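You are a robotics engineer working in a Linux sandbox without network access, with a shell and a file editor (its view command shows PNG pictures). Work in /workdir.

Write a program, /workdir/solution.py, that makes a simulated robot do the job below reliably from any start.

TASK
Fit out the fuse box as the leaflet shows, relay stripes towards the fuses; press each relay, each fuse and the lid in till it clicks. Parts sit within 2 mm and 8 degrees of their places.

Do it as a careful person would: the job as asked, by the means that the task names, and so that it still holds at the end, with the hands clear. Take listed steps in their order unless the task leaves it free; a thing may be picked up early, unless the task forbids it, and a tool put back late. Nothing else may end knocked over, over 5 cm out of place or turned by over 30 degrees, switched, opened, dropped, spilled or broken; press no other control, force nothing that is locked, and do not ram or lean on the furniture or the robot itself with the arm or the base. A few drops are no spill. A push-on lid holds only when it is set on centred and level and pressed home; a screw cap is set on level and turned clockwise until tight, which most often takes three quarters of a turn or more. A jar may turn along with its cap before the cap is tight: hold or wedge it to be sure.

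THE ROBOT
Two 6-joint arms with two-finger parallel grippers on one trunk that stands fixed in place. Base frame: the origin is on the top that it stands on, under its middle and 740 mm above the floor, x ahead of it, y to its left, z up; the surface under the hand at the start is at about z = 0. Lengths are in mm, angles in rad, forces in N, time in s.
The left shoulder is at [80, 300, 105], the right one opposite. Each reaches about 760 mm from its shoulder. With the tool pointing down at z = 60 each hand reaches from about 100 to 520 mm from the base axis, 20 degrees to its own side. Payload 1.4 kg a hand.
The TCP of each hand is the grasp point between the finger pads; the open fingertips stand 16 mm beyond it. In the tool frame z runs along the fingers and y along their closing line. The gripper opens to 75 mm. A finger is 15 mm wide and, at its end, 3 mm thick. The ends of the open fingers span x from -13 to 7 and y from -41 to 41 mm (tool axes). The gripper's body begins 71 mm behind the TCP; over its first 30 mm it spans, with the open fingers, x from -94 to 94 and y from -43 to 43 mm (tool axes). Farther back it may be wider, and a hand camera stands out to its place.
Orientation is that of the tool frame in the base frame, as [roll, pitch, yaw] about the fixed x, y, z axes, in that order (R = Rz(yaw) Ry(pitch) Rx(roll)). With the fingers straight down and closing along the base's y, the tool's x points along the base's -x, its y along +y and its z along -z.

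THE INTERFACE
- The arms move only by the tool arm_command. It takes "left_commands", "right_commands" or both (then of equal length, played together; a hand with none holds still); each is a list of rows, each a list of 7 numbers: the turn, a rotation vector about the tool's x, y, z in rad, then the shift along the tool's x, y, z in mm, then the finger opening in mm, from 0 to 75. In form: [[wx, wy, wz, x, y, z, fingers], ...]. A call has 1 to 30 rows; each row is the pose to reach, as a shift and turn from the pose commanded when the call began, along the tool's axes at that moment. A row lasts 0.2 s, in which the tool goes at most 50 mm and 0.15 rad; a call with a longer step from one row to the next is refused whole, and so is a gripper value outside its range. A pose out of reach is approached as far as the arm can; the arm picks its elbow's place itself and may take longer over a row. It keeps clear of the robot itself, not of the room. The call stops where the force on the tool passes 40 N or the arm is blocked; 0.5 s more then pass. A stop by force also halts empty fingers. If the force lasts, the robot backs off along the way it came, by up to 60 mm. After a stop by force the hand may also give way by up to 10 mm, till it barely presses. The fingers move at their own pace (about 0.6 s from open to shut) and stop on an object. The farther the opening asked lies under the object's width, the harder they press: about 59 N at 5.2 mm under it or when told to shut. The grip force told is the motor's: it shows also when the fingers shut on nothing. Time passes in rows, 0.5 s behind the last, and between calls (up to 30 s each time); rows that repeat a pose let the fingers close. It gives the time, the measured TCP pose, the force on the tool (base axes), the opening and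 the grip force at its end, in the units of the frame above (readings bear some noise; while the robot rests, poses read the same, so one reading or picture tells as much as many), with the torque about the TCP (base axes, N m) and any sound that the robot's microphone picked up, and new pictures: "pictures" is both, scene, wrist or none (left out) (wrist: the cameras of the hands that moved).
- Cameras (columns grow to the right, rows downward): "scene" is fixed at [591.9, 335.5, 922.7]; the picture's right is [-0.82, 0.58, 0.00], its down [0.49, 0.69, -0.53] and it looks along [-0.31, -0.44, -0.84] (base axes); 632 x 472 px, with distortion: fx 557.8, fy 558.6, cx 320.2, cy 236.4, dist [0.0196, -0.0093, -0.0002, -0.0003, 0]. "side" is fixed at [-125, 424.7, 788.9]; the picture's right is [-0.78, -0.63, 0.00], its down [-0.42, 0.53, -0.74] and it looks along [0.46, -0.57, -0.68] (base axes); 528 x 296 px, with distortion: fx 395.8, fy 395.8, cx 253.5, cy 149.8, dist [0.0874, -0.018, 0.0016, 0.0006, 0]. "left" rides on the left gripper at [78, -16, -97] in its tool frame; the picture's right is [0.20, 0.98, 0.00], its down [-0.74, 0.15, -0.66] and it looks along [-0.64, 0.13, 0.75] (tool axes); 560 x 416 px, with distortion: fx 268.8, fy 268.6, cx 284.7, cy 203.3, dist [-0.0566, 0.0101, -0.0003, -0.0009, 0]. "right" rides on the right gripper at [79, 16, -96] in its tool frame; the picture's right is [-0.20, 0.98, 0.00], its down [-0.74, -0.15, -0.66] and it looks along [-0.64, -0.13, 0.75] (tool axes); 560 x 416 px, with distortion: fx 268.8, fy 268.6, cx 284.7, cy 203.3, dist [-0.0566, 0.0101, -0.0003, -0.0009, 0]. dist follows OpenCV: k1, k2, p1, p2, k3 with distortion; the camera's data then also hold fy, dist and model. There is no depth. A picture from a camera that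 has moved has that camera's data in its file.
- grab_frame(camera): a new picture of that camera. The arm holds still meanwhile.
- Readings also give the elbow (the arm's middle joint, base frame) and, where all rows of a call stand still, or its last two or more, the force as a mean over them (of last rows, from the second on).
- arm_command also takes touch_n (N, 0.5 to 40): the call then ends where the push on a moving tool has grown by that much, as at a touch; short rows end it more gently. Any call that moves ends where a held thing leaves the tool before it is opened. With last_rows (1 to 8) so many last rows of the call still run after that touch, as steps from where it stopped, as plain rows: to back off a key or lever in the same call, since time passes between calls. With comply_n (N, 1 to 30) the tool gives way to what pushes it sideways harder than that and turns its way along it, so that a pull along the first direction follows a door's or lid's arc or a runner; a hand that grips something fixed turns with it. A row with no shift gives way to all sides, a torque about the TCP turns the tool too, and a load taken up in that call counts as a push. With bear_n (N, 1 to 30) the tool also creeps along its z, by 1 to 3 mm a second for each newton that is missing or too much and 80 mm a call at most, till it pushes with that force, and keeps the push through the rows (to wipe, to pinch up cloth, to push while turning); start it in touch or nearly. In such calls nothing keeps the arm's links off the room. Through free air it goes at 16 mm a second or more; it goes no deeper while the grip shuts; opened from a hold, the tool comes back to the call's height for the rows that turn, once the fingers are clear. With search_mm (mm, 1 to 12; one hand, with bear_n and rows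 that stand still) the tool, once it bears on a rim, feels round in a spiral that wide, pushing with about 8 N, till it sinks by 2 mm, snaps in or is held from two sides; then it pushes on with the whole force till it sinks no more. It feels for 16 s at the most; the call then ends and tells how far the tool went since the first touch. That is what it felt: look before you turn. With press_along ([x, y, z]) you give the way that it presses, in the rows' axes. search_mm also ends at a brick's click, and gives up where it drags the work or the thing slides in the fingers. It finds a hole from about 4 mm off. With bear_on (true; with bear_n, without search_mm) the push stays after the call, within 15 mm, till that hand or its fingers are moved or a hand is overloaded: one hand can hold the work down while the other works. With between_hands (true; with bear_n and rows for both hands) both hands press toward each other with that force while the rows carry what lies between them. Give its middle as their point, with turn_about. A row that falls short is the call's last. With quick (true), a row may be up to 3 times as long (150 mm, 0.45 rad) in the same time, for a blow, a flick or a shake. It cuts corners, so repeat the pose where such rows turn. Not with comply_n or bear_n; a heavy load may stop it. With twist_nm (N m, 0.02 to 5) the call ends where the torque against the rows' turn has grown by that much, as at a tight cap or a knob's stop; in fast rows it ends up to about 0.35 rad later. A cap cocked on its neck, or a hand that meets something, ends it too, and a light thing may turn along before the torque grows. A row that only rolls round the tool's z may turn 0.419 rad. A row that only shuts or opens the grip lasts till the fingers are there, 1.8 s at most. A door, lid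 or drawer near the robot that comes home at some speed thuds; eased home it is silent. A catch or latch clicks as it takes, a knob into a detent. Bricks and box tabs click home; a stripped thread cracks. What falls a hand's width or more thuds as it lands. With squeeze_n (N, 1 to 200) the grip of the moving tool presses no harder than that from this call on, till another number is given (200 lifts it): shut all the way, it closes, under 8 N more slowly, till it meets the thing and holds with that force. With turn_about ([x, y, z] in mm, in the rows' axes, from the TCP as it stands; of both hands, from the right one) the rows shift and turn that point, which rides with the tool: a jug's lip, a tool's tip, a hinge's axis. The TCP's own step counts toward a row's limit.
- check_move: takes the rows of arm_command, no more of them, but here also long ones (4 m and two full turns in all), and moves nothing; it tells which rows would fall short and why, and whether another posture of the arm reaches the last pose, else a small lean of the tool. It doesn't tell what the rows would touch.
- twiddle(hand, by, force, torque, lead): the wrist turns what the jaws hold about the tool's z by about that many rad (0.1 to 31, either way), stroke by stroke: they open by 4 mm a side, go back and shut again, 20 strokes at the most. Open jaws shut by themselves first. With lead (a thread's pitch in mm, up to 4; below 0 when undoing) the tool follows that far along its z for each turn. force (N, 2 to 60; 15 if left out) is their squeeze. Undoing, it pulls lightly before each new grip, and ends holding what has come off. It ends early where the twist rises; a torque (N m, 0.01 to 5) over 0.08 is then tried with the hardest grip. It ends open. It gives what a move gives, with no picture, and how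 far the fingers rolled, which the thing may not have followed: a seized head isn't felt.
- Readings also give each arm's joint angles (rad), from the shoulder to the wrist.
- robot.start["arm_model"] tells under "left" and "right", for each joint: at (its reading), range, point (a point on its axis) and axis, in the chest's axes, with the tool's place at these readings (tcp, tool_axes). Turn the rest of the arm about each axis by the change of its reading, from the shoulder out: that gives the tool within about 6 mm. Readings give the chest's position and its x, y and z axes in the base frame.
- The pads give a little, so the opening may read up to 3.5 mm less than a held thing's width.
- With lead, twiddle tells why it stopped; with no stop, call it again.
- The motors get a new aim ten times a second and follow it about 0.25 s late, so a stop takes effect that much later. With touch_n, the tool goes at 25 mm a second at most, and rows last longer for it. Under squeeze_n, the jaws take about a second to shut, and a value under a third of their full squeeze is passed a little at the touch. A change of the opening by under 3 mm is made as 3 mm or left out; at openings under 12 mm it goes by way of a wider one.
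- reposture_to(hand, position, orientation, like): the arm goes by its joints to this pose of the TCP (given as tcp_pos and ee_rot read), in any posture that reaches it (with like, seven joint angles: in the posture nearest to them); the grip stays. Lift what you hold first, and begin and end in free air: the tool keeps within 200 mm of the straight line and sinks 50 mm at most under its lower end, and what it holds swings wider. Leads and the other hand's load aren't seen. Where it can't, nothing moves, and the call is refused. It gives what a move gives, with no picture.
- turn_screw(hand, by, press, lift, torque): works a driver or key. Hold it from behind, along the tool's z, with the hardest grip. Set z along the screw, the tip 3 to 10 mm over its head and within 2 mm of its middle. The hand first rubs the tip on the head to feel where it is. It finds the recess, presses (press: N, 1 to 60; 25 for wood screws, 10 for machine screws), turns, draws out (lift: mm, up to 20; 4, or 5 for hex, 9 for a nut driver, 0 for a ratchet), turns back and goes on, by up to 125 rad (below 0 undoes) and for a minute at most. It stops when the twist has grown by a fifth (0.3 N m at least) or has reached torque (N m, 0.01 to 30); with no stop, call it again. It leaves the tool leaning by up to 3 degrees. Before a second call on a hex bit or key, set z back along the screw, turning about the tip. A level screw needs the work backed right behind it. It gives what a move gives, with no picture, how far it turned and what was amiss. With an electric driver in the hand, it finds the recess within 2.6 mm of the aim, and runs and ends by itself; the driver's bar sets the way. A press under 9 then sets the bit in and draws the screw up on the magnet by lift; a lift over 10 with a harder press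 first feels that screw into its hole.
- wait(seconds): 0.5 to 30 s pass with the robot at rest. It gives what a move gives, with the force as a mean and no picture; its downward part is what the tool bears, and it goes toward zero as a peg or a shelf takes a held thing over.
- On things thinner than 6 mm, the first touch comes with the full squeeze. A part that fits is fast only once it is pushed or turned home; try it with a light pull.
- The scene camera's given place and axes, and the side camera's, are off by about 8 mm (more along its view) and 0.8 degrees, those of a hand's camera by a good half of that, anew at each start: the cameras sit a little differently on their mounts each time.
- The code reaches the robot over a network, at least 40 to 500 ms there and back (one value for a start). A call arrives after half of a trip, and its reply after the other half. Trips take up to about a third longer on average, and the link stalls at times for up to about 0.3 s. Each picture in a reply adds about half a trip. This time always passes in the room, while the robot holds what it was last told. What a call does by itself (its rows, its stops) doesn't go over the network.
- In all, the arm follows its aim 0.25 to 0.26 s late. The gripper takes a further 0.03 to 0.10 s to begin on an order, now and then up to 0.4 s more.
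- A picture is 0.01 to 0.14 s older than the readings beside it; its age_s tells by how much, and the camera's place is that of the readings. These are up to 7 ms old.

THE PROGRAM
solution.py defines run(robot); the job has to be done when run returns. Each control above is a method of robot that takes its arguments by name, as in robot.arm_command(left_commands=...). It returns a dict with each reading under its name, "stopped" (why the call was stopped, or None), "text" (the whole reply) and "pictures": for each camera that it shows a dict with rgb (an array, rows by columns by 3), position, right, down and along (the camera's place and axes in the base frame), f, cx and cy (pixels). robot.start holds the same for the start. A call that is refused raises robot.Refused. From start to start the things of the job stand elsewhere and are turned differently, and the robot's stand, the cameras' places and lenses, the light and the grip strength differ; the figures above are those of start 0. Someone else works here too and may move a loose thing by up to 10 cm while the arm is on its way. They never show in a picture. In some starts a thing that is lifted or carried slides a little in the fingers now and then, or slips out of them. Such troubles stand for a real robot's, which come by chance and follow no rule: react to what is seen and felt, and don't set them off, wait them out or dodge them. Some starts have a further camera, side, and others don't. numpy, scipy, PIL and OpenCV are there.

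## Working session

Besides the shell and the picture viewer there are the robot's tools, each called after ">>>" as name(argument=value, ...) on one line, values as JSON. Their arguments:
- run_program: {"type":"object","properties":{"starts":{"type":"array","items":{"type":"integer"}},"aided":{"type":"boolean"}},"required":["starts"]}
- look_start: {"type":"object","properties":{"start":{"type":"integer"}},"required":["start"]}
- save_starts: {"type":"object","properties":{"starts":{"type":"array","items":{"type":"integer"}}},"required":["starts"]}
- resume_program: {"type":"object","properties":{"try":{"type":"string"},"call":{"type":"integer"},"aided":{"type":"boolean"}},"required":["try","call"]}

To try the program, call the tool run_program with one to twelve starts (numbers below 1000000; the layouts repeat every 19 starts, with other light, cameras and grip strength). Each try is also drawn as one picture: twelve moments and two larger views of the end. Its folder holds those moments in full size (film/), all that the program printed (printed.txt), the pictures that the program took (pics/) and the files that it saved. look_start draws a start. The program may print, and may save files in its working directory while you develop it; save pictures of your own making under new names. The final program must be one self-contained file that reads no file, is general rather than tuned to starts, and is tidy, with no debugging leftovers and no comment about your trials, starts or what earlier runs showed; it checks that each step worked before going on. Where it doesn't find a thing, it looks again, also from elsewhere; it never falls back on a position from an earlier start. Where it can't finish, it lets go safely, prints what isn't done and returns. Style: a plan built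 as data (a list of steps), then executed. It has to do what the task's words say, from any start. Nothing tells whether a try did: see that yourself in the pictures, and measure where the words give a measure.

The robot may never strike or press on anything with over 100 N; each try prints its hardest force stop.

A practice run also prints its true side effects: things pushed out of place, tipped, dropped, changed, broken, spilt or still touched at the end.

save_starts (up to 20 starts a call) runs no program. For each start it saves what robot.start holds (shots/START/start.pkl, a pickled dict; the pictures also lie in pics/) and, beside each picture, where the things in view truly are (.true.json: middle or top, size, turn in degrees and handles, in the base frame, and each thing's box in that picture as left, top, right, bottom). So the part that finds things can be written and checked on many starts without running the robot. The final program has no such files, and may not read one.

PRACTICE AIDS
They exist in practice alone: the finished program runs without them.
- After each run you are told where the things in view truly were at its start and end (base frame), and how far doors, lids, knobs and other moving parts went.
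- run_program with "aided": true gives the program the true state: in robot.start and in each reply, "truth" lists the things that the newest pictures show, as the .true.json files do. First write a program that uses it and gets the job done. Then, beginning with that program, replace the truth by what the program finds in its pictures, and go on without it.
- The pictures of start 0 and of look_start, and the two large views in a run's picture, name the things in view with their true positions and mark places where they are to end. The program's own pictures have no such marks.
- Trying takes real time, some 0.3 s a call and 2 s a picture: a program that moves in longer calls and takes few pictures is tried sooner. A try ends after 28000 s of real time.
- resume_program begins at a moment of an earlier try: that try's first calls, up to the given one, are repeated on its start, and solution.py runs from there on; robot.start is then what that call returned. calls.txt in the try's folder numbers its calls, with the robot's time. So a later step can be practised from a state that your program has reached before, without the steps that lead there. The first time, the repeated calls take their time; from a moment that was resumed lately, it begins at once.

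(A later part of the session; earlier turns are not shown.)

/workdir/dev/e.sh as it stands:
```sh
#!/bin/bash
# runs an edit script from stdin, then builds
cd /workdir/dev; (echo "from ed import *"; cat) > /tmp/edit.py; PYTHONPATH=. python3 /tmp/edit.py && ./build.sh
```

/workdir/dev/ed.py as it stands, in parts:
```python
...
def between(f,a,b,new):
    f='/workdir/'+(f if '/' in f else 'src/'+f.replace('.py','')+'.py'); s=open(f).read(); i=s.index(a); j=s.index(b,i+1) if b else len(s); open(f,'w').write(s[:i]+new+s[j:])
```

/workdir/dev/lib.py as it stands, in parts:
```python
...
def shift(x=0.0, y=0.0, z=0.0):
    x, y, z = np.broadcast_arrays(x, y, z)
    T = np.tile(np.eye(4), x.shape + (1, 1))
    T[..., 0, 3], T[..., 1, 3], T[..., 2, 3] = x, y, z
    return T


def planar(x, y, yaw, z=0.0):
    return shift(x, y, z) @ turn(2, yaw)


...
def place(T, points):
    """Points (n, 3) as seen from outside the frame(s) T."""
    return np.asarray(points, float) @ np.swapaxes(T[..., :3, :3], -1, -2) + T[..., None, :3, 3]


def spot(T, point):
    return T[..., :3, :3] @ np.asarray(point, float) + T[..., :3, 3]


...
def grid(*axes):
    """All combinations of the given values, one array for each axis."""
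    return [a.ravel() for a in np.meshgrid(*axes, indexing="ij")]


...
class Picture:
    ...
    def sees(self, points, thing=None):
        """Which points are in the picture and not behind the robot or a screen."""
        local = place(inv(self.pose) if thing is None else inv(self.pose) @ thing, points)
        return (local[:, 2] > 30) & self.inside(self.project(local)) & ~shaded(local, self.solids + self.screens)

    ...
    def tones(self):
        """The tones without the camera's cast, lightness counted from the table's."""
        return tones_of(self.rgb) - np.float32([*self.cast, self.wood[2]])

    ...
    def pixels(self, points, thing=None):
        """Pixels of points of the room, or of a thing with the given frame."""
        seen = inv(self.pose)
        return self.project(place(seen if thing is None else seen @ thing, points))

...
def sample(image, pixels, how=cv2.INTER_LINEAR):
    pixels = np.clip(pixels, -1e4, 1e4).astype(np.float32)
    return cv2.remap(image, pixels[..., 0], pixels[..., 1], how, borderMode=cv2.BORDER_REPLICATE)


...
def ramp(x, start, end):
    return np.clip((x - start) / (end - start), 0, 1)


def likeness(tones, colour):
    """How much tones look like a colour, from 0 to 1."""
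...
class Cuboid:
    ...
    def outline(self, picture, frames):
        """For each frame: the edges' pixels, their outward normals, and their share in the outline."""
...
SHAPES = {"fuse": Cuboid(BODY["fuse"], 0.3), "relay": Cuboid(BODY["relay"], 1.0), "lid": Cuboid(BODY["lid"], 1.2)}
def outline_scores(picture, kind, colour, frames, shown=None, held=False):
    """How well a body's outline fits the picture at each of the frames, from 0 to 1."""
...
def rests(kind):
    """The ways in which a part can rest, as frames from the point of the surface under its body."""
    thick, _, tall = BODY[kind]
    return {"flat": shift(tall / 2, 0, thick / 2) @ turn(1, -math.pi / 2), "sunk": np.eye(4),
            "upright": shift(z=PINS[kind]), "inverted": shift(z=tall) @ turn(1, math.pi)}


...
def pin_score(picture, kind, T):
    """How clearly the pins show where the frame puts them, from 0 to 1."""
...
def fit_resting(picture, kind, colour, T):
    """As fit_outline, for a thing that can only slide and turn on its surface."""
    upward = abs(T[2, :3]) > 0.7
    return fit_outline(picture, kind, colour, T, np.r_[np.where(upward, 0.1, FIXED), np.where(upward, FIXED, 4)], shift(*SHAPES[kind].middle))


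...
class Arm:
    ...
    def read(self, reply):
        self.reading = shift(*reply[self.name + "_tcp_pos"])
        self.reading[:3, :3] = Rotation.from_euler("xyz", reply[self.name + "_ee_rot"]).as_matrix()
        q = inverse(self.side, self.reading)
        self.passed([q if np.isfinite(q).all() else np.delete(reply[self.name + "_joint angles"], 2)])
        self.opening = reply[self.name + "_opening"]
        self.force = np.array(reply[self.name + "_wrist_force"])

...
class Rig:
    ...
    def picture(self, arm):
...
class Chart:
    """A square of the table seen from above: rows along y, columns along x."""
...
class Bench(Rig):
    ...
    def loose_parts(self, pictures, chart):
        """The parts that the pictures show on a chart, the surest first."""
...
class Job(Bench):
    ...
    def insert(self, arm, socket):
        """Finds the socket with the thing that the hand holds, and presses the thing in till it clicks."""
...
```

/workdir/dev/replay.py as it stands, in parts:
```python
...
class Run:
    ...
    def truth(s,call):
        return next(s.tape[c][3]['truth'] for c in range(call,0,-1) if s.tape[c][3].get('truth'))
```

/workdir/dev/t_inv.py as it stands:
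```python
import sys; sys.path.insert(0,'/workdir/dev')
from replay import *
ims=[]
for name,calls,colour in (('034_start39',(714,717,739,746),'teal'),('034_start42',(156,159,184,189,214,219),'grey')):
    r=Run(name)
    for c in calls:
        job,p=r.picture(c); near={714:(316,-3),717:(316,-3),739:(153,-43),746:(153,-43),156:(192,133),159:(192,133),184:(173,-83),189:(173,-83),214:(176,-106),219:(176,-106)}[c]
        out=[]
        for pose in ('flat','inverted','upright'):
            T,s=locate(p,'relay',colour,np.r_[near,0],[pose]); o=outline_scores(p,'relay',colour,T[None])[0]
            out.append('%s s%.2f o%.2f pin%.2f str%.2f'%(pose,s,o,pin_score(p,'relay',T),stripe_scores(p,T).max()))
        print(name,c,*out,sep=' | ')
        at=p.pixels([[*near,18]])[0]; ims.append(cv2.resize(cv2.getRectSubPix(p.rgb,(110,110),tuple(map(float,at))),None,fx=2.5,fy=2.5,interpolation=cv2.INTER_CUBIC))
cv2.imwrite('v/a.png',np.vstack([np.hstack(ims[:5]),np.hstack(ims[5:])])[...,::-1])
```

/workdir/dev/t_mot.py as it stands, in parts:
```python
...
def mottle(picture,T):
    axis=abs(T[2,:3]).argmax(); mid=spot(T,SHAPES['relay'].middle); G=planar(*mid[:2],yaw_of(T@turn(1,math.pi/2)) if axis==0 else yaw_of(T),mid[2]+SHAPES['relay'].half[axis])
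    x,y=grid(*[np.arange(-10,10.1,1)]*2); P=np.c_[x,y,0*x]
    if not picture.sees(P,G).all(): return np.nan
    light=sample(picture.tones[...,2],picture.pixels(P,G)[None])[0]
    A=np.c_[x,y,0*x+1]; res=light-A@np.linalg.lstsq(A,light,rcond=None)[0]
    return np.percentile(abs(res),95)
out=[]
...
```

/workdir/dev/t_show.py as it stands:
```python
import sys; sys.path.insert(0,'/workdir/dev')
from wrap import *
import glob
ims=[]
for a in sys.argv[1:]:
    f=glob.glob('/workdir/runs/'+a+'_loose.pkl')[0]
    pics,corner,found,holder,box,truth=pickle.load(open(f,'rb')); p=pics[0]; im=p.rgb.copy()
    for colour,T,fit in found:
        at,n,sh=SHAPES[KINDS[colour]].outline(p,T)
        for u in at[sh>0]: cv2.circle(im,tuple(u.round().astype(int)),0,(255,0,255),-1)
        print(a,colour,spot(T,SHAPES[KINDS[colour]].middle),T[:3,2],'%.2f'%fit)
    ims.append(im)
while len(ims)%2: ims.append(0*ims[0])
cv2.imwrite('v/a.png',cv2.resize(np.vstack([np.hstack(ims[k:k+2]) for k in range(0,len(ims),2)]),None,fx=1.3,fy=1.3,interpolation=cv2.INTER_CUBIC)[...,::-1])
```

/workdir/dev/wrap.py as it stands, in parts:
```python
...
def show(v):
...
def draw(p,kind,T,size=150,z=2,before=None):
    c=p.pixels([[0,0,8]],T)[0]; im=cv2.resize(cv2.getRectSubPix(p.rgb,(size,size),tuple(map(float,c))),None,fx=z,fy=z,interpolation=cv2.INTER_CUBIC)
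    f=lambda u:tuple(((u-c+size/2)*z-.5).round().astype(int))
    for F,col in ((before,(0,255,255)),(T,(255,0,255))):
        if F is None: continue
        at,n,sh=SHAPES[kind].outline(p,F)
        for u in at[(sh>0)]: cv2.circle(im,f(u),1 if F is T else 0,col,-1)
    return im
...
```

View /workdir/v/a.png

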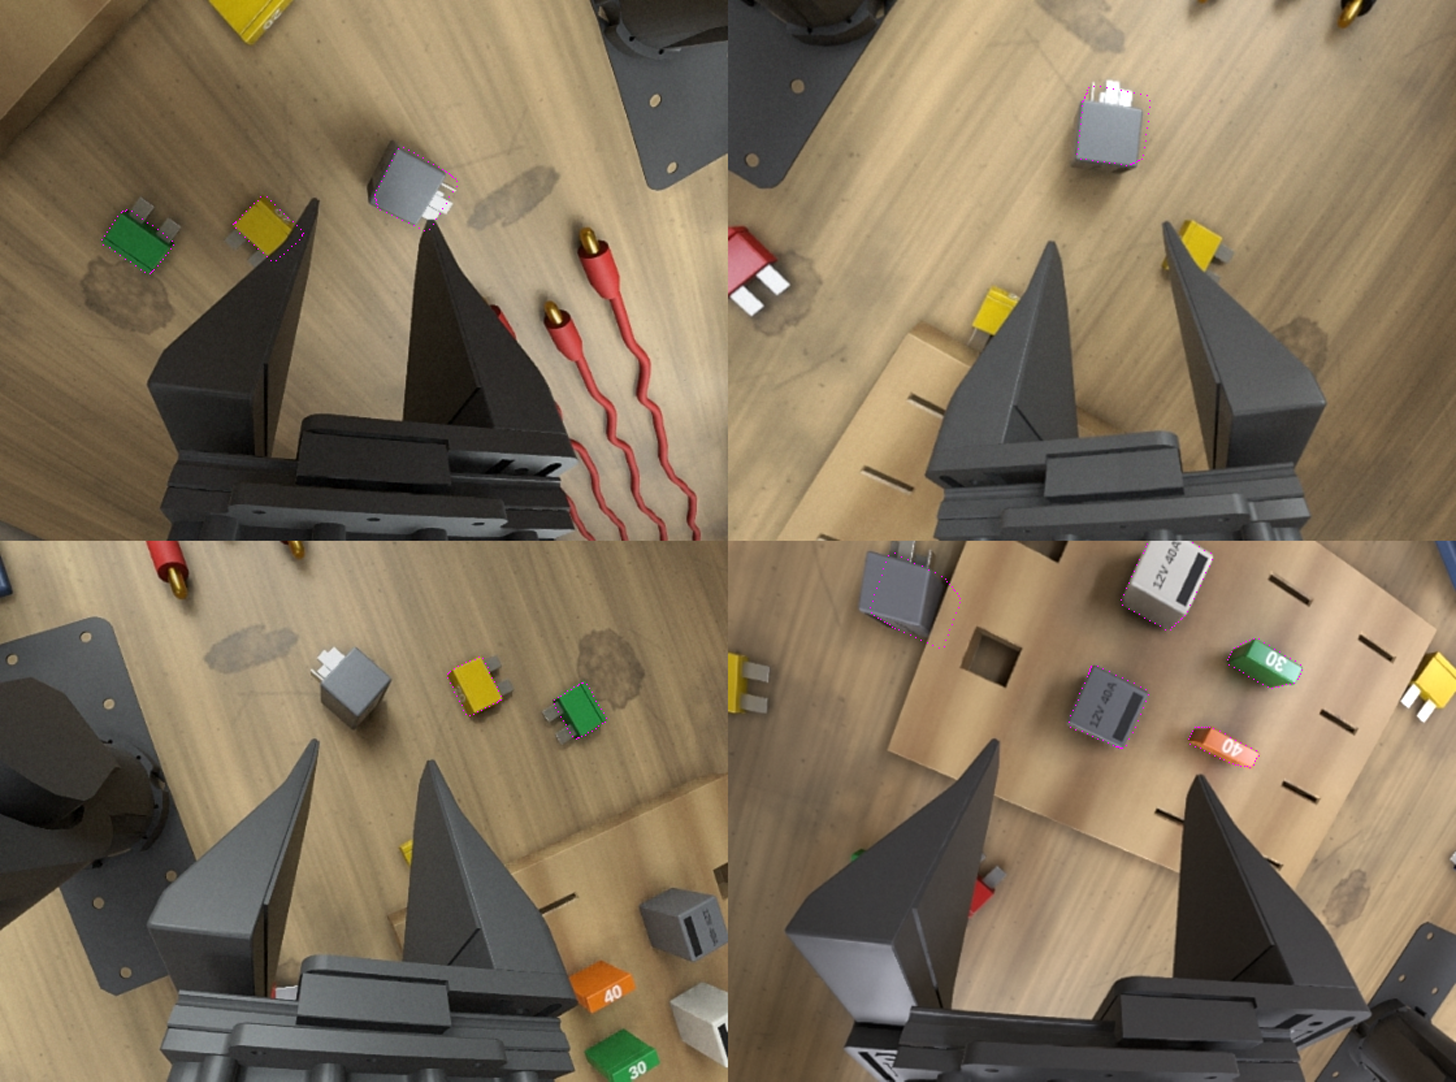

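```bash
cd /workdir; cat dev/t_parts.py; grep -n "def sample" -A12 src/c_sight.py; grep -n "class Picture" -A75 src/c_sight.py
```

```text
"""t_parts.py runs [multi|single] : part finding against the truth"""
import sys,pickle,glob,time; sys.path.insert(0,'/workdir/dev')
from lib import *
import lib,wrap,sh
from multiprocessing import Pool
np.set_printoptions(precision=2,suppress=True,linewidth=200)
def state(fn):
    d,n=fn.rsplit('/',1); S=sorted(glob.glob(d+'/*state*')); b=[s for s in S if s.rsplit('/',1)[1]<n[:4]+'z']
    return pickle.load(open(b[-1] if b else S[0],'rb'))[2] if S else None
def crop(p,C,text,T=None,k=None):
    if T is not None: im=wrap.draw(p,k,T,100,2); c=p.pixels([[0,0,8]],T)[0]; a,b=(p.pixels([[0,0,8],[0,0,-14]],T)); cv2.line(im,(100,100),tuple((100+2*(b-a)).astype(int)),(255,255,0),1)
    else: im=cv2.resize(cv2.getRectSubPix(p.rgb,(100,100),tuple(map(float,p.pixels([C])[0]))),None,fx=2,fy=2,interpolation=cv2.INTER_CUBIC)
    cv2.putText(im,text,(2,12),0,.42,(255,0,0),1); return im[...,::-1]
def one(fn):
    pics,corner,found,holder,box,truth=pickle.load(open(fn,'rb'))
    if (len(pics)>1)!=(sys.argv[2]=='multi'): return []
    job=state(fn)
    if job is None: return []
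    job.upset=False; job.holder=holder
    chart=Chart(*TABLE,2) if len(pics)>1 else Chart(corner+139,140,2)
    c0=time.process_time(); parts=job.loose_parts(pics,chart); out=[]; least=0.3 if len(pics)>1 else 0.45
    tag=fn.split('/')[-3][-2:]+' '+fn.split('/')[-1][:4]; used=set()
    if len(pics)>1:
        t0=[x for x in sorted(glob.glob(fn.rsplit('/',1)[0]+'/*loose*'))]
        tp=open(fn.rsplit('/',2)[0]+'/tape.pkl','rb'); N=int(fn.split('/')[-1][:4]); T={}
        try:
            while True:
                n,_,_,r=pickle.load(tp)
                if n>N: break
                for t in r.get('truth') or []:
                    key=next((k for k in T if k[0]==t['name'] and np.linalg.norm(np.array(T[k]['centre'])-t['centre'])<15),(t['name'],n,len(T))); T[key]=t; t['n']=n
        except EOFError: pass
        truth=[t for t in T.values() if t['n']>N-70]
    for t in truth or []:
        c,k=(t['name'].split()+[''])[:2]
        if k not in('fuse','relay') or t['name'].count(' ')>1 or t['centre'][2]>35: continue
        C=np.array(t['centre'],float)
        m=[p for p in parts if p.colour==c and np.hypot(*(spot(p.T,[0,0,(BODY[k][2]-PINS[k])/2])-C)[:2])<(6 if len(pics)==1 else 16) and (abs(p.T[2,2])>.5)==(C[2]>20) and p.fit>least]
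        used|={id(p) for p in m}
        if len(pics)==1 and np.abs(C[:2]-corner-140).max()>(14 if len(sys.argv)>3 else 100): continue
        V=best_views(pics,C)
        if not V: 
            if len(pics)>1: out.append(('unseen',tag+' '+t['name']+str(C),None))
            continue
        if m: out.append(('ok',m[0].fit,None)); continue
        T,s=locate(V[0],k,c,np.r_[C[:2],20*(C[2]>20)],('flat','sunk')[:1+(C[2]>20)])
        out.append(('miss',tag+' '+t['name']+str(C),crop(V[0],C,'%s %s %.2f'%(tag,c,s),T,k)))
    for p in parts:
        if id(p) not in used and p.fit>least and best_views(pics,p.middle):
            out.append(('false',tag+' %s %.2f'%(p.colour,p.fit)+str(p.middle),crop(best_views(pics,p.middle)[0],0,'%s F %s %.2f'%(tag,p.colour,p.fit),p.T,p.kind)))
    out.append(('cpu',time.process_time()-c0,None))
    return out
if __name__=='__main__':
    fs=sorted(sum([glob.glob(f'/workdir/runs/{r}*/d/*loose*') for r in sys.argv[1].split(',')],[]))
    R=sum(Pool(2).map(one,fs,1),[])
    print(collections.Counter(r[0] for r in R),'fit pct',np.percentile([r[1] for r in R if r[0]=='ok'],[5,25,50]),'cpu',np.mean([r[1] for r in R if r[0]=='cpu']))
    for r in R:
        if r[0]=='unseen': print(r[1])
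    for k,o in (('miss','a'),('false','b')):
        ims=[r[2] for r in R if r[0]==k]
        if ims: sh.sheet(ims[::1+len(ims)//33][:32],8,f'/workdir/v/{o}.png')
122:def sample(image, pixels, how=cv2.INTER_LINEAR):
123-    pixels = np.clip(pixels, -1e4, 1e4).astype(np.float32)
124-    return cv2.remap(image, pixels[..., 0], pixels[..., 1], how, borderMode=cv2.BORDER_REPLICATE)
125-
126-
127-def blur(image, sigma):
128-    return cv2.GaussianBlur(image, (0, 0), sigma)
129-
130-
131-def profiles(image, at, normals, reach):
132-    """Values across lines, four to the pixel, out to `reach` pixels on both sides."""
133-    steps = np.arange(-reach, reach + 0.01, 0.25)
134-    return sample(image, at[:, None] + normals[:, None] * steps[:, None], cv2.INTER_CUBIC)
14:class Picture:
15-    """A picture, its lens and the camera's frame in the room."""
16-
17-    screens = []  # the solids of things that may hide others
18-
19-    def __init__(self, data, pose=None):
20-        self.rgb = np.asarray(data["rgb"])
21-        self.focal = np.array([data["f"], data.get("fy", data["f"])])
22-        self.centre = np.array([data["cx"], data["cy"]])
23-        self.dist = np.array(data.get("dist", [0] * 5), float)
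24-        if pose is None:
25-            u, _, v = np.linalg.svd(np.c_[data["right"], data["down"], data["along"]])
26-            pose = shift(*data["position"])
27-            pose[:3, :3] = u @ v
28-        self.pose = pose
29-        self.solids = []  # the robot's, in the camera's frame
30-        self.cast = np.zeros(2)
31-
32-    def sees(self, points, thing=None):
33-        """Which points are in the picture and not behind the robot or a screen."""
34-        local = place(inv(self.pose) if thing is None else inv(self.pose) @ thing, points)
35-        return (local[:, 2] > 30) & self.inside(self.project(local)) & ~shaded(local, self.solids + self.screens)
36-
37-    def screen(self, blocks, rim):
38-        """Takes it that these blocks, each with a rim round it, hide what is behind them."""
39-        self.screens = [solid(place(inv(self.pose) @ T, CORNERS * np.maximum(half + rim, 0.2))) for T, half in blocks]
40-        return self
41-
42-    @functools.cached_property
43-    def free(self):
44-        """1 where the picture doesn't show the robot."""
45-        height, width = self.rgb.shape[:2]
46-        rows, columns = grid(np.arange(1.5, height, 4), np.arange(1.5, width, 4))
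47-        far = 2000 * self.rays(np.c_[columns, rows]) @ self.pose[:3, :3]
48-        mask = (~shaded(far, self.solids)).reshape(len(np.unique(rows)), -1).astype(np.float32)
49-        mask = cv2.resize(cv2.erode(mask, np.ones((3, 3))), (width, height), interpolation=cv2.INTER_NEAREST)
50-        mask[[0, -1]] = mask[:, [0, -1]] = 0
51-        return mask
52-
53-    @functools.cached_property
54-    def wood(self):
55-        """The tones of the table in this picture."""
56-        tones = tones_of(self.rgb)[::3, ::3][self.free[::3, ::3] > 0]
57-        wooden = (abs(tones - [0.22, 0.45, 5]) < [0.22, 0.35, 1.1]).all(1)
58-        return np.median(tones[wooden], 0) if wooden.sum() > 200 else np.array([*WOOD + self.cast, 4.8])
59-
60-    @functools.cached_property
61-    def tones(self):
62-        """The tones without the camera's cast, lightness counted from the table's."""
63-        return tones_of(self.rgb) - np.float32([*self.cast, self.wood[2]])
64-
65-    def project(self, local):
66-        """Pixels of points that are given in the camera's frame."""
67-        depth = np.maximum(local[..., 2], 1.0)
68-        x, y = local[..., 0] / depth, local[..., 1] / depth
69-        r = np.minimum(x * x + y * y, 3)
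70-        k1, k2, p1, p2, k3 = self.dist
71-        g = 1 + r * (k1 + r * (k2 + r * k3))
72-        bent = np.stack([x * g + 2 * p1 * x * y + p2 * (r + 2 * x * x),
73-                         y * g + p1 * (r + 2 * y * y) + 2 * p2 * x * y], -1)
74-        return bent * self.focal + self.centre
75-
76-    def pixels(self, points, thing=None):
77-        """Pixels of points of the room, or of a thing with the given frame."""
78-        seen = inv(self.pose)
79-        return self.project(place(seen if thing is None else seen @ thing, points))
80-
81-    def rays(self, pixels):
82-        lens = np.array([[self.focal[0], 0, self.centre[0]], [0, self.focal[1], self.centre[1]], [0, 0, 1]])
83-        flat = cv2.undistortPoints(np.array(pixels, float).reshape(-1, 1, 2), lens, self.dist).reshape(-1, 2)
84-        return np.c_[flat, np.ones(len(flat))] @ self.pose[:3, :3].T
85-
86-    def at_height(self, pixels, z):
87-        rays = self.rays(pixels)
88-        return self.pose[:3, 3] + rays * (z - self.pose[2, 3]) / np.minimum(rays[:, 2:], -1e-3)
89-
```

```bash
cd /workdir; time python3 dev/t_parts.py 033_start3[0-4],034_start4[23] single 2>&1 | tail -3; dev/e.sh <<'E'
sub('c_thing','''def way_round(''','''def plainness(picture, kind, frames):
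    """From 0 to 1, how plain the upper face of a lying relay is; it isn't where the pins point up, or glare beside it."""
    if kind != "relay" or abs(frames[0, 2, 2]) > 0.7:
        return np.ones(len(frames))
    at = picture.pixels(np.stack(grid([14], np.linspace(-10, 10, 11), np.linspace(3.5, 22.5, 11)), -1), frames)
    light, free = sample(picture.tones[..., 2], at), sample(picture.free, at) + 1e-6
    off = light - np.average(light, 1, free)[:, None]
    return ramp(np.sqrt(np.average(off ** 2, 1, free)), 0.12, 0.05)


def way_round(''')
sub('c_thing','''        T, _ = fit_resting(picture, kind, colour, frames[outline_scores(picture, kind, colour, frames).argmax()])
''','''        scores = outline_scores(picture, kind, colour, frames) + 0.15 * plainness(picture, kind, frames)
        T, _ = fit_resting(picture, kind, colour, frames[scores.argmax()])
''')
sub('c_thing','''    return T, share * ramp(mark, 0, 0.2)''','''    return T, share * ramp(mark, 0, 0.2) * plainness(picture, kind, T[None])[0]''')
E
python3 - <<'E'
import re
s=open('/workdir/dev/t_mot.py').read()
s=s.replace("    A=np.c_[x,y,0*x+1]; res=light-A@np.linalg.lstsq(A,light,rcond=None)[0]\n    return np.percentile(abs(res),95)","    return light.std()").replace("np.arange(-10,10.1,1)","np.arange(-10,10.1,2)").replace("[:45]","[:22]")
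open('/workdir/dev/t_mot.py','w').write(s)
E
python3 dev/t_mot.py;  time python3 dev/t_parts.py 033_start3[0-4],034_start4[23] single 2>&1 | tail -3; python3 dev/t_inv.py
```

```text
Counter({'ok': 191, 'cpu': 132, 'miss': 22, 'false': 2}) fit pct [0.56 0.7  0.79] cpu 1.0970472883636366
14 141 [0.002, 0.007, 0.017, 0.046, 0.095, 0.141, 0.161]
19 7 [0.135, 0.135, 0.153, 0.359, 0.427, 0.481, 0.494]
28 0 
34 1 [0.009, 0.009, 0.009, 0.009, 0.009, 0.009, 0.009]
19 0.494 234 white 034_start39/d/0507 0.76
19 0.269 166 grey 034_start42/d/0180 0.30
14 0.161 177 grey 034_start43/d/0203 0.31
19 0.154 236 grey 034_start42/d/0156 0.61
19 0.153 202 grey 034_start42/d/0214 0.55
14 0.144 178 grey 034_start43/d/0210 0.31
19 0.144 242 teal 034_start39/d/0714 0.69
14 0.136 169 grey 034_start44/d/0253 0.56
19 0.136 172 teal 034_start39/d/0739 0.79
19 0.135 239 grey 034_start42/d/0184 0.88
14 0.120 211 grey 033_start30/d/0100 0.41
14 0.110 170 grey 034_start38/d/0297 0.65
14 0.100 168 grey 034_start38/d/0163 0.77
14 0.099 169 teal 034_start38/d/0360 0.44
14 0.095 244 grey 033_start35/d/0272 0.72
14 0.081 171 teal 033_start36/d/0294 0.54
14 0.078 170 teal 033_start32/d/0302 0.76
14 0.070 204 teal 033_start33/d/0275 0.61
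14 0.059 173 teal 033_start37/d/0295 0.68
14 0.058 172 white 034_start40/d/0179 0.73
14 0.054 201 grey 034_start43/d/0109 0.47
14 0.046 214 grey 034_start41/d/0128 0.70
Counter({'ok': 192, 'cpu': 132, 'miss': 21}) fit pct [0.54 0.7  0.79] cpu 1.144233469545454
034_start39 | 714 | flat s0.00 o1.00 pin0.00 str0.11 | inverted s1.00 o1.00 pin0.00 str0.00 | upright s0.84 o0.98 pin0.00 str0.14
034_start39 | 717 | flat s0.00 o1.00 pin0.67 str0.00 | inverted s0.88 o1.00 pin0.02 str0.00 | upright s0.11 o0.47 pin0.00 str0.05
034_start39 | 739 | flat s0.00 o0.92 pin0.18 str0.02 | inverted s1.00 o0.97 pin0.00 str0.00 | upright s0.12 o0.46 pin0.00 str0.09
034_start39 | 746 | flat s0.00 o0.72 pin0.05 str0.00 | inverted s0.95 o0.79 pin0.21 str0.00 | upright s0.17 o0.33 pin0.00 str0.10
034_start42 | 156 | flat s0.00 o0.53 pin0.14 str0.01 | inverted s0.67 o0.54 pin0.00 str0.00 | upright s0.39 o0.60 pin0.00 str0.11
034_start42 | 159 | flat s0.00 o0.77 pin0.44 str0.07 | inverted s0.75 o0.81 pin0.00 str0.00 | upright s0.01 o0.44 pin0.00 str0.06
034_start42 | 184 | flat s0.00 o0.86 pin0.04 str0.03 | inverted s0.93 o0.83 pin0.00 str0.00 | upright s0.00 o0.51 pin0.00 str0.01
034_start42 | 189 | flat s0.00 o0.75 pin0.00 str0.13 | inverted s0.78 o0.87 pin0.00 str0.00 | upright s0.05 o0.32 pin0.00 str0.05
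034_start42 | 214 | flat s0.00 o0.83 pin0.00 str0.00 | inverted s0.75 o0.91 pin0.00 str0.00 | upright s0.00 o0.32 pin0.00 str0.04
034_start42 | 219 | flat s0.00 o0.66 pin0.00 str0.02 | inverted s0.88 o0.77 pin0.01 str0.00 | upright s0.00 o0.27 pin0.22 str0.01
real	1m14.846s
user	2m15.852s
sys	0m9.997s

real	1m18.148s
user	2m19.982s
sys	0m12.053s
```

```bash
cd /workdir; python3 - <<'E'
s=open('/workdir/dev/t_mot.py').read()
s=s.replace("    return light.std()","    A=np.c_[x,y,0*x+1]; return (light-A@np.linalg.lstsq(A,light,rcond=None)[0]).std()")
open('/workdir/dev/t_mot.py','w').write(s)
E
python3 dev/t_mot.py; python3 dev/t_show.py 034_start44/d/0253 034_start38/d/0297 033_start35/d/0272 034_start38/d/0360 >/dev/null
```

```text
14 141 [0.002, 0.005, 0.01, 0.022, 0.055, 0.105, 0.108]
19 7 [0.107, 0.11, 0.146, 0.29, 0.326, 0.355, 0.362]
28 0 
34 1 [0.005, 0.005, 0.005, 0.005, 0.005, 0.005, 0.005]
19 0.362 234 white 034_start39/d/0507 0.76
19 0.243 166 grey 034_start42/d/0180 0.30
19 0.148 236 grey 034_start42/d/0156 0.61
19 0.146 202 grey 034_start42/d/0214 0.55
19 0.124 242 teal 034_start39/d/0714 0.69
19 0.116 239 grey 034_start42/d/0184 0.88
14 0.108 178 grey 034_start43/d/0210 0.31
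19 0.107 172 teal 034_start39/d/0739 0.79
14 0.106 177 grey 034_start43/d/0203 0.31
14 0.103 211 grey 033_start30/d/0100 0.41
14 0.085 169 teal 034_start38/d/0360 0.44
14 0.074 244 grey 033_start35/d/0272 0.72
14 0.065 169 grey 034_start44/d/0253 0.56
14 0.057 173 teal 033_start37/d/0295 0.68
14 0.055 204 teal 033_start33/d/0275 0.61
14 0.038 170 teal 033_start32/d/0302 0.76
14 0.035 200 grey 034_start41/d/0134 0.48
14 0.035 201 grey 034_start43/d/0109 0.47
14 0.030 243 grey 033_start33/d/0216 0.52
14 0.029 171 teal 033_start36/d/0294 0.54
14 0.029 170 grey 034_start38/d/0297 0.65
14 0.022 168 teal 033_start32/d/0325 0.43
```

View /workdir/v/a.png

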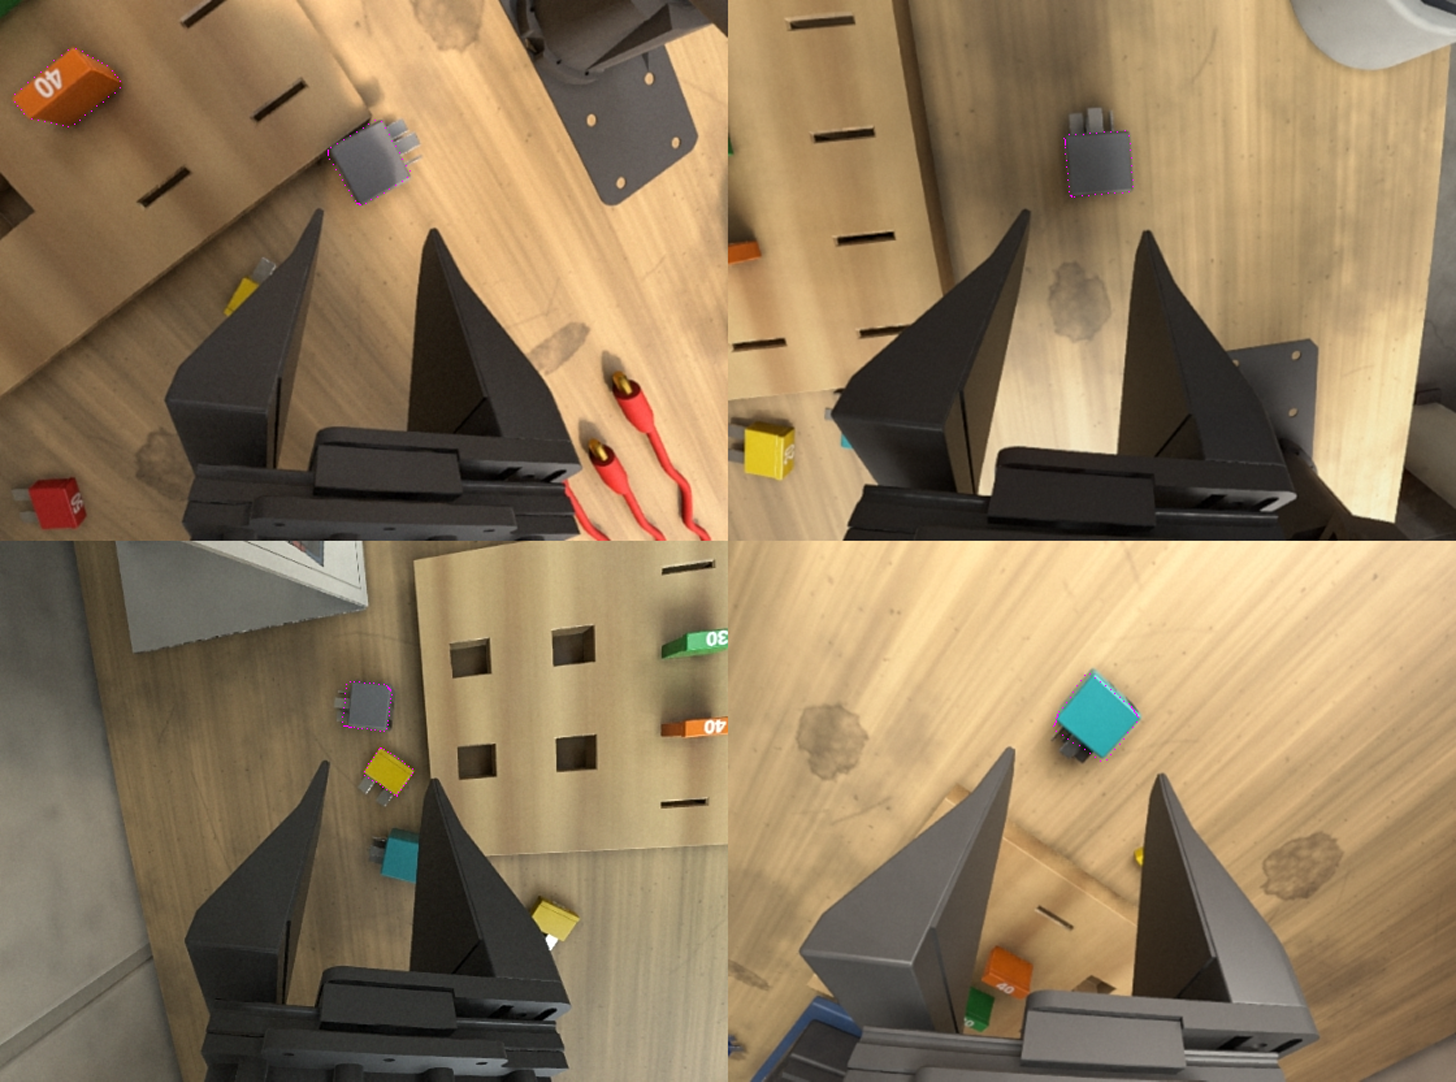

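```bash
cd /workdir; dev/e.sh <<'E'
between('c_thing','''    at = picture.pixels(np.stack(grid([14]''','''def way_round(''','''    face = np.stack(grid([14], np.linspace(-9.5, 9.5, 11), np.linspace(4.5, 21.5, 11)), -1)
    at = picture.pixels(face, frames)
    light = sample(picture.tones[..., 2], at)
    spread = (light - light @ face @ np.linalg.pinv(face)).std(1)  # a steady rise is only shade
    return ramp(spread * sample(picture.free, at).min(1), 0.115, 0.065)


''')
E
grep -n "def plainness" -A14 src/c_thing.py; python3 dev/t_inv.py | cut -c1-70; python3 dev/t_parts.py 033_start3[0-4],034_start4[23] single 2>&1 | tail -3; python3 - <<'E'
import sys; sys.path.insert(0,'/workdir/dev')
from replay import *
r=Run('034_start43')
for c in (203,206,210):
    job,p=r.picture(c); job.upset=True
    print([show(x) for x in job.loose_parts([p],Chart((215,298),140,2)) if x.colour=='grey'])
E
```

```text
177:def plainness(picture, kind, frames):
178-    """From 0 to 1, how plain the upper face of a lying relay is; it isn't where the pins point up, or glare beside it."""
179-    if kind != "relay" or abs(frames[0, 2, 2]) > 0.7:
180-        return np.ones(len(frames))
181-    face = np.stack(grid([14], np.linspace(-9.5, 9.5, 11), np.linspace(4.5, 21.5, 11)), -1)
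182-    at = picture.pixels(face, frames)
183-    light = sample(picture.tones[..., 2], at)
184-    spread = (light - light @ face @ np.linalg.pinv(face)).std(1)  # a steady rise is only shade
185-    return ramp(spread * sample(picture.free, at).min(1), 0.115, 0.065)
186-
187-
188-def way_round(picture, kind, T, pose):
189-    """Of the turns about the upright that leave a body's outline alike, the one that its marks bear out, and how clearly."""
190-    if pose == "inverted" or pose != "flat" and kind != "relay":
191-        return T, 0.3
034_start39 | 714 | flat s0.00 o1.00 pin0.00 str0.11 | inverted s1.00 
034_start39 | 717 | flat s0.00 o1.00 pin0.67 str0.00 | inverted s0.88 
034_start39 | 739 | flat s0.04 o0.92 pin0.18 str0.02 | inverted s1.00 
034_start39 | 746 | flat s0.00 o0.72 pin0.05 str0.00 | inverted s0.95 
034_start42 | 156 | flat s0.00 o0.53 pin0.14 str0.01 | inverted s0.67 
034_start42 | 159 | flat s0.00 o0.77 pin0.44 str0.07 | inverted s0.75 
034_start42 | 184 | flat s0.00 o0.86 pin0.04 str0.03 | inverted s0.93 
034_start42 | 189 | flat s0.00 o0.75 pin0.00 str0.13 | inverted s0.78 
034_start42 | 214 | flat s0.00 o0.83 pin0.00 str0.00 | inverted s0.75 
034_start42 | 219 | flat s0.00 o0.66 pin0.00 str0.02 | inverted s0.88 
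Counter({'ok': 191, 'cpu': 132, 'miss': 22}) fit pct [0.56 0.7  0.79] cpu 1.1474683339772729
['<grey [204.2 316.6  13. ] z[ 0.  0. -1.] fit0.37>']
[]
['<grey [211.5 316.3  14. ] z[ 0.5 -0.9 -0. ] fit0.40>']
```

```bash
cd /workdir; cat > /tmp/t.py <<'E'
import sys; sys.path.insert(0,'/workdir/dev')
from replay import *
np.set_printoptions(precision=2)
r=Run('034_start43'); ims=[]
print([t for t in r.truth(206) if 'grey' in t['name']])
for c in (203,206,210):
    job,p=r.picture(c)
    near=np.array([210,312,0.]); steps=np.arange(-9, 9.1, 1.5)
    x, y, yaw = grid(steps, steps, rad(np.arange(0, 90, 6)))
    frames = planar(near[0] + x, near[1] + y, yaw, near[2]) @ rests('relay')['flat']
    o=outline_scores(p,'relay','grey',frames); pl=plainness(p,'relay',frames); k=(o+.15*pl).argmax()
    T,s=fit_resting(p,'relay','grey',frames[k]); mid=spot(T,[0,0,13])
    F = planar(*mid[:2], np.arange(4) * math.pi / 2) @ shift(*-mid[:2]) @ T
    print(c,o.max(),o[k],pl[k],s,mid,[round(pin_score(p,'relay',f),2) for f in F],p.tones[tuple(p.pixels([mid+[0,0,14]])[0].round().astype(int)[::-1])])
    ims.append(draw(p,'relay',T,100,4,frames[k]))
    c0=p.pixels([[0,0,8]],T)[0]; L=likeness(p.tones,'grey'); ims.append(np.dstack([cv2.resize(cv2.getRectSubPix(np.float32(L),(100,100),tuple(map(float,c0))),None,fx=4,fy=4)*255]*3).astype(np.uint8))
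cv2.imwrite('v/a.png',np.vstack([np.hstack(ims[::2]),np.hstack(ims[1::2])])[...,::-1])
E
python3 /tmp/t.py
```

```text
[{'name': 'grey relay', 'centre': [337.0, 122.0, 28.0], 'size': [28.0, 28.0, 37.0], 'yaw': 90.0, 'tilt': 0, 'foot_top_z': [9.0, 46.0]}, {'name': 'grey relay', 'centre': [205.0, 315.0, 14.0], 'size': [28.0, 28.0, 37.0], 'yaw': 119.0, 'tilt': 90, 'foot_top_z': [0.0, 28.0]}]
203 0.6857772970568007 0.6857772970568007 1.0 0.5313532461128088 [205.01 316.27  14.  ] [np.float64(0.0), np.float64(0.27), np.float64(0.0), np.float64(0.22)] [-0.02 -0.04  0.14]
206 0.5004770426655079 0.5004770426655079 1.0 0.49925964256460736 [214.81 318.44  14.  ] [np.float64(0.0), np.float64(0.18), np.float64(0.22), np.float64(0.1)] [-0.03 -0.05  0.08]
210 0.6676681087080842 0.6676681087080842 0.5877461611003556 0.5067658098609662 [210.18 316.48  14.  ] [np.float64(0.0), np.float64(0.26), np.float64(0.0), np.float64(0.2)] [-0.03 -0.05  0.08]
```

View /workdir/v/a.png

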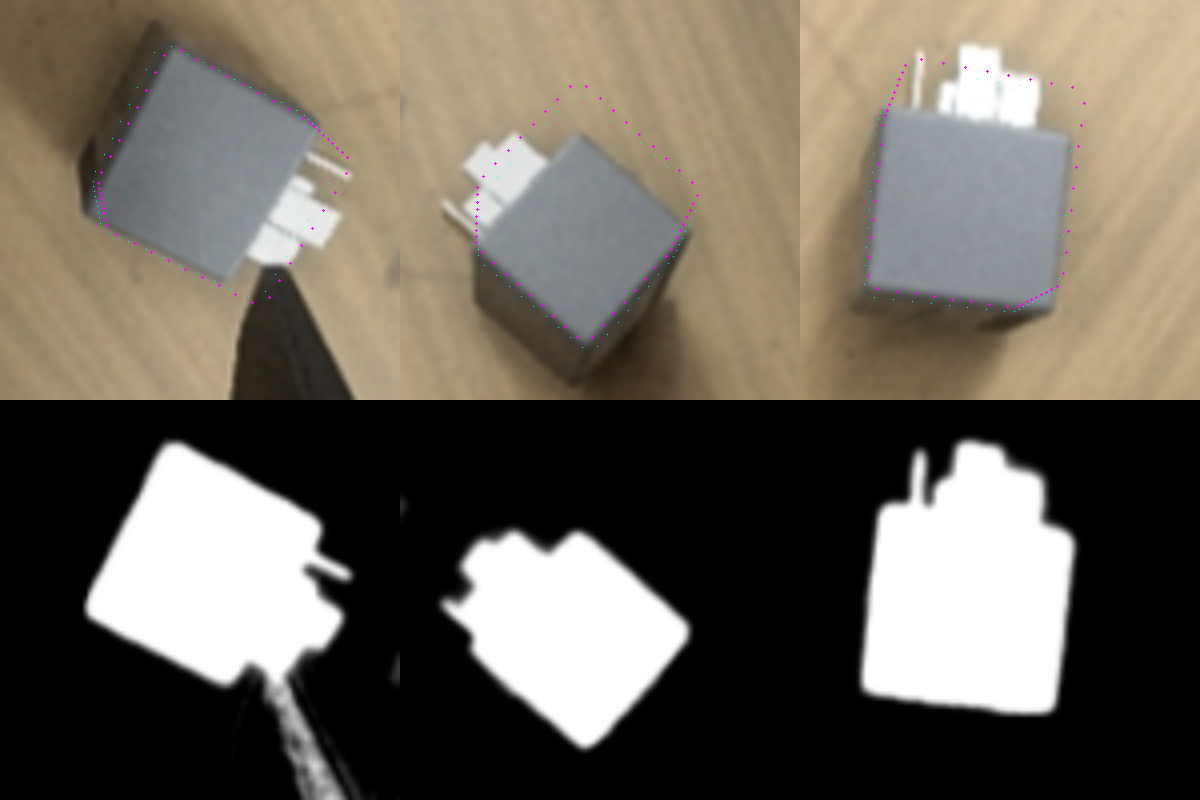

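```bash
cd /workdir; dev/e.sh <<'E'
sub('c_thing','''    def outline(self, picture, frames):
        """For each frame: the edges' pixels, their outward normals, and their share in the outline."""''','''    def outline(self, picture, frames, upper=False):
        """For each frame: the edges' pixels, their outward normals, and their share in the outline, or in the `upper` face's."""''')
sub('c_thing','''        facing = (self.signs * eyes > self.half - self.rounding).sum(-1)
''','''        up = np.round(frames[..., 2:3, :3]) * upper
        rim = (self.signs * (up if upper else eyes) > (0 if upper else self.half - self.rounding)).sum(-1) == 1
''')
sub('c_thing','''place(seen, [self.middle])))''','''place(seen, self.middle + up * self.half)))''')
sub('c_thing','''normals, (facing == 1) * np''','''normals, rim * np''')
sub('c_thing','''shown=None, held=False):
    """How well a body's outline fits the picture at each of the frames, from 0 to 1."""
    at, normals, shares = SHAPES[kind].outline(picture, frames)''','''shown=None, held=False, upper=False):
    """How well a body's outline fits the picture at each of the frames, from 0 to 1."""
    at, normals, shares = SHAPES[kind].outline(picture, frames, upper)''')
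sub('c_thing','''        scores = outline_scores(picture, kind, colour, frames) + 0.15 * plainness(picture, kind, frames)
''','''        scores = outline_scores(picture, kind, colour, frames)
        if kind == "relay":  # its sides may lie in deep shade
            scores += 0.7 * outline_scores(picture, kind, colour, frames, upper=True)
''')
between('c_thing','''def plainness(''','''def way_round(''','''def plainness(picture, kind, T):
    """From 0 to 1, how plain the upper face of a lying relay is; it isn't where the pins point up."""
    face = np.stack(grid([14], np.linspace(-9.5, 9.5, 11), np.linspace(4.5, 21.5, 11)), -1)
    if kind != "relay" or abs(T[2, 2]) > 0.7 or not picture.sees(face, T).all():
        return 1.0
    light = sample(picture.tones, picture.pixels(face, T)[None])[0, :, 2]
    return ramp(np.std(light - light @ face @ np.linalg.pinv(face)), 0.115, 0.065)  # a steady rise is only shade


''')
sub('c_thing','''plainness(picture, kind, T[None])[0]''','''plainness(picture, kind, T)''')
E
python3 dev/t_inv.py | cut -c1-70; python3 dev/t_parts.py 033_start3[0-4],034_start4[23] single 2>&1 | tail -3; python3 - <<'E'
import sys; sys.path.insert(0,'/workdir/dev')
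from replay import *
r=Run('034_start43')
for c in (203,206,210):
    job,p=r.picture(c); job.upset=True
    print([show(x) for x in job.loose_parts([p],Chart((215,298),140,2)) if x.colour=='grey'])
E
```

```text
034_start39 | 714 | flat s0.00 o1.00 pin0.00 str0.11 | inverted s1.00 
034_start39 | 717 | flat s0.00 o1.00 pin0.08 str0.10 | inverted s0.88 
034_start39 | 739 | flat s0.04 o0.92 pin0.18 str0.02 | inverted s1.00 
034_start39 | 746 | flat s0.00 o0.72 pin0.05 str0.00 | inverted s0.95 
034_start42 | 156 | flat s0.00 o0.53 pin0.14 str0.01 | inverted s0.75 
034_start42 | 159 | flat s0.00 o0.77 pin0.44 str0.07 | inverted s0.75 
034_start42 | 184 | flat s0.00 o0.86 pin0.04 str0.03 | inverted s0.93 
034_start42 | 189 | flat s0.00 o0.75 pin0.00 str0.13 | inverted s0.78 
034_start42 | 214 | flat s0.00 o0.83 pin0.00 str0.00 | inverted s0.75 
034_start42 | 219 | flat s0.00 o0.63 pin0.00 str0.00 | inverted s0.88 
Counter({'ok': 194, 'cpu': 132, 'miss': 19}) fit pct [0.56 0.7  0.79] cpu 1.2760038468939392
['<grey [204.2 316.6  13. ] z[ 0.  0. -1.] fit0.37>']
['<grey [210.8 310.4  14. ] z[ 0.5 -0.9 -0. ] fit0.45>']
['<grey [210.7 310.5  14. ] z[ 0.5 -0.9 -0. ] fit0.51>']
```

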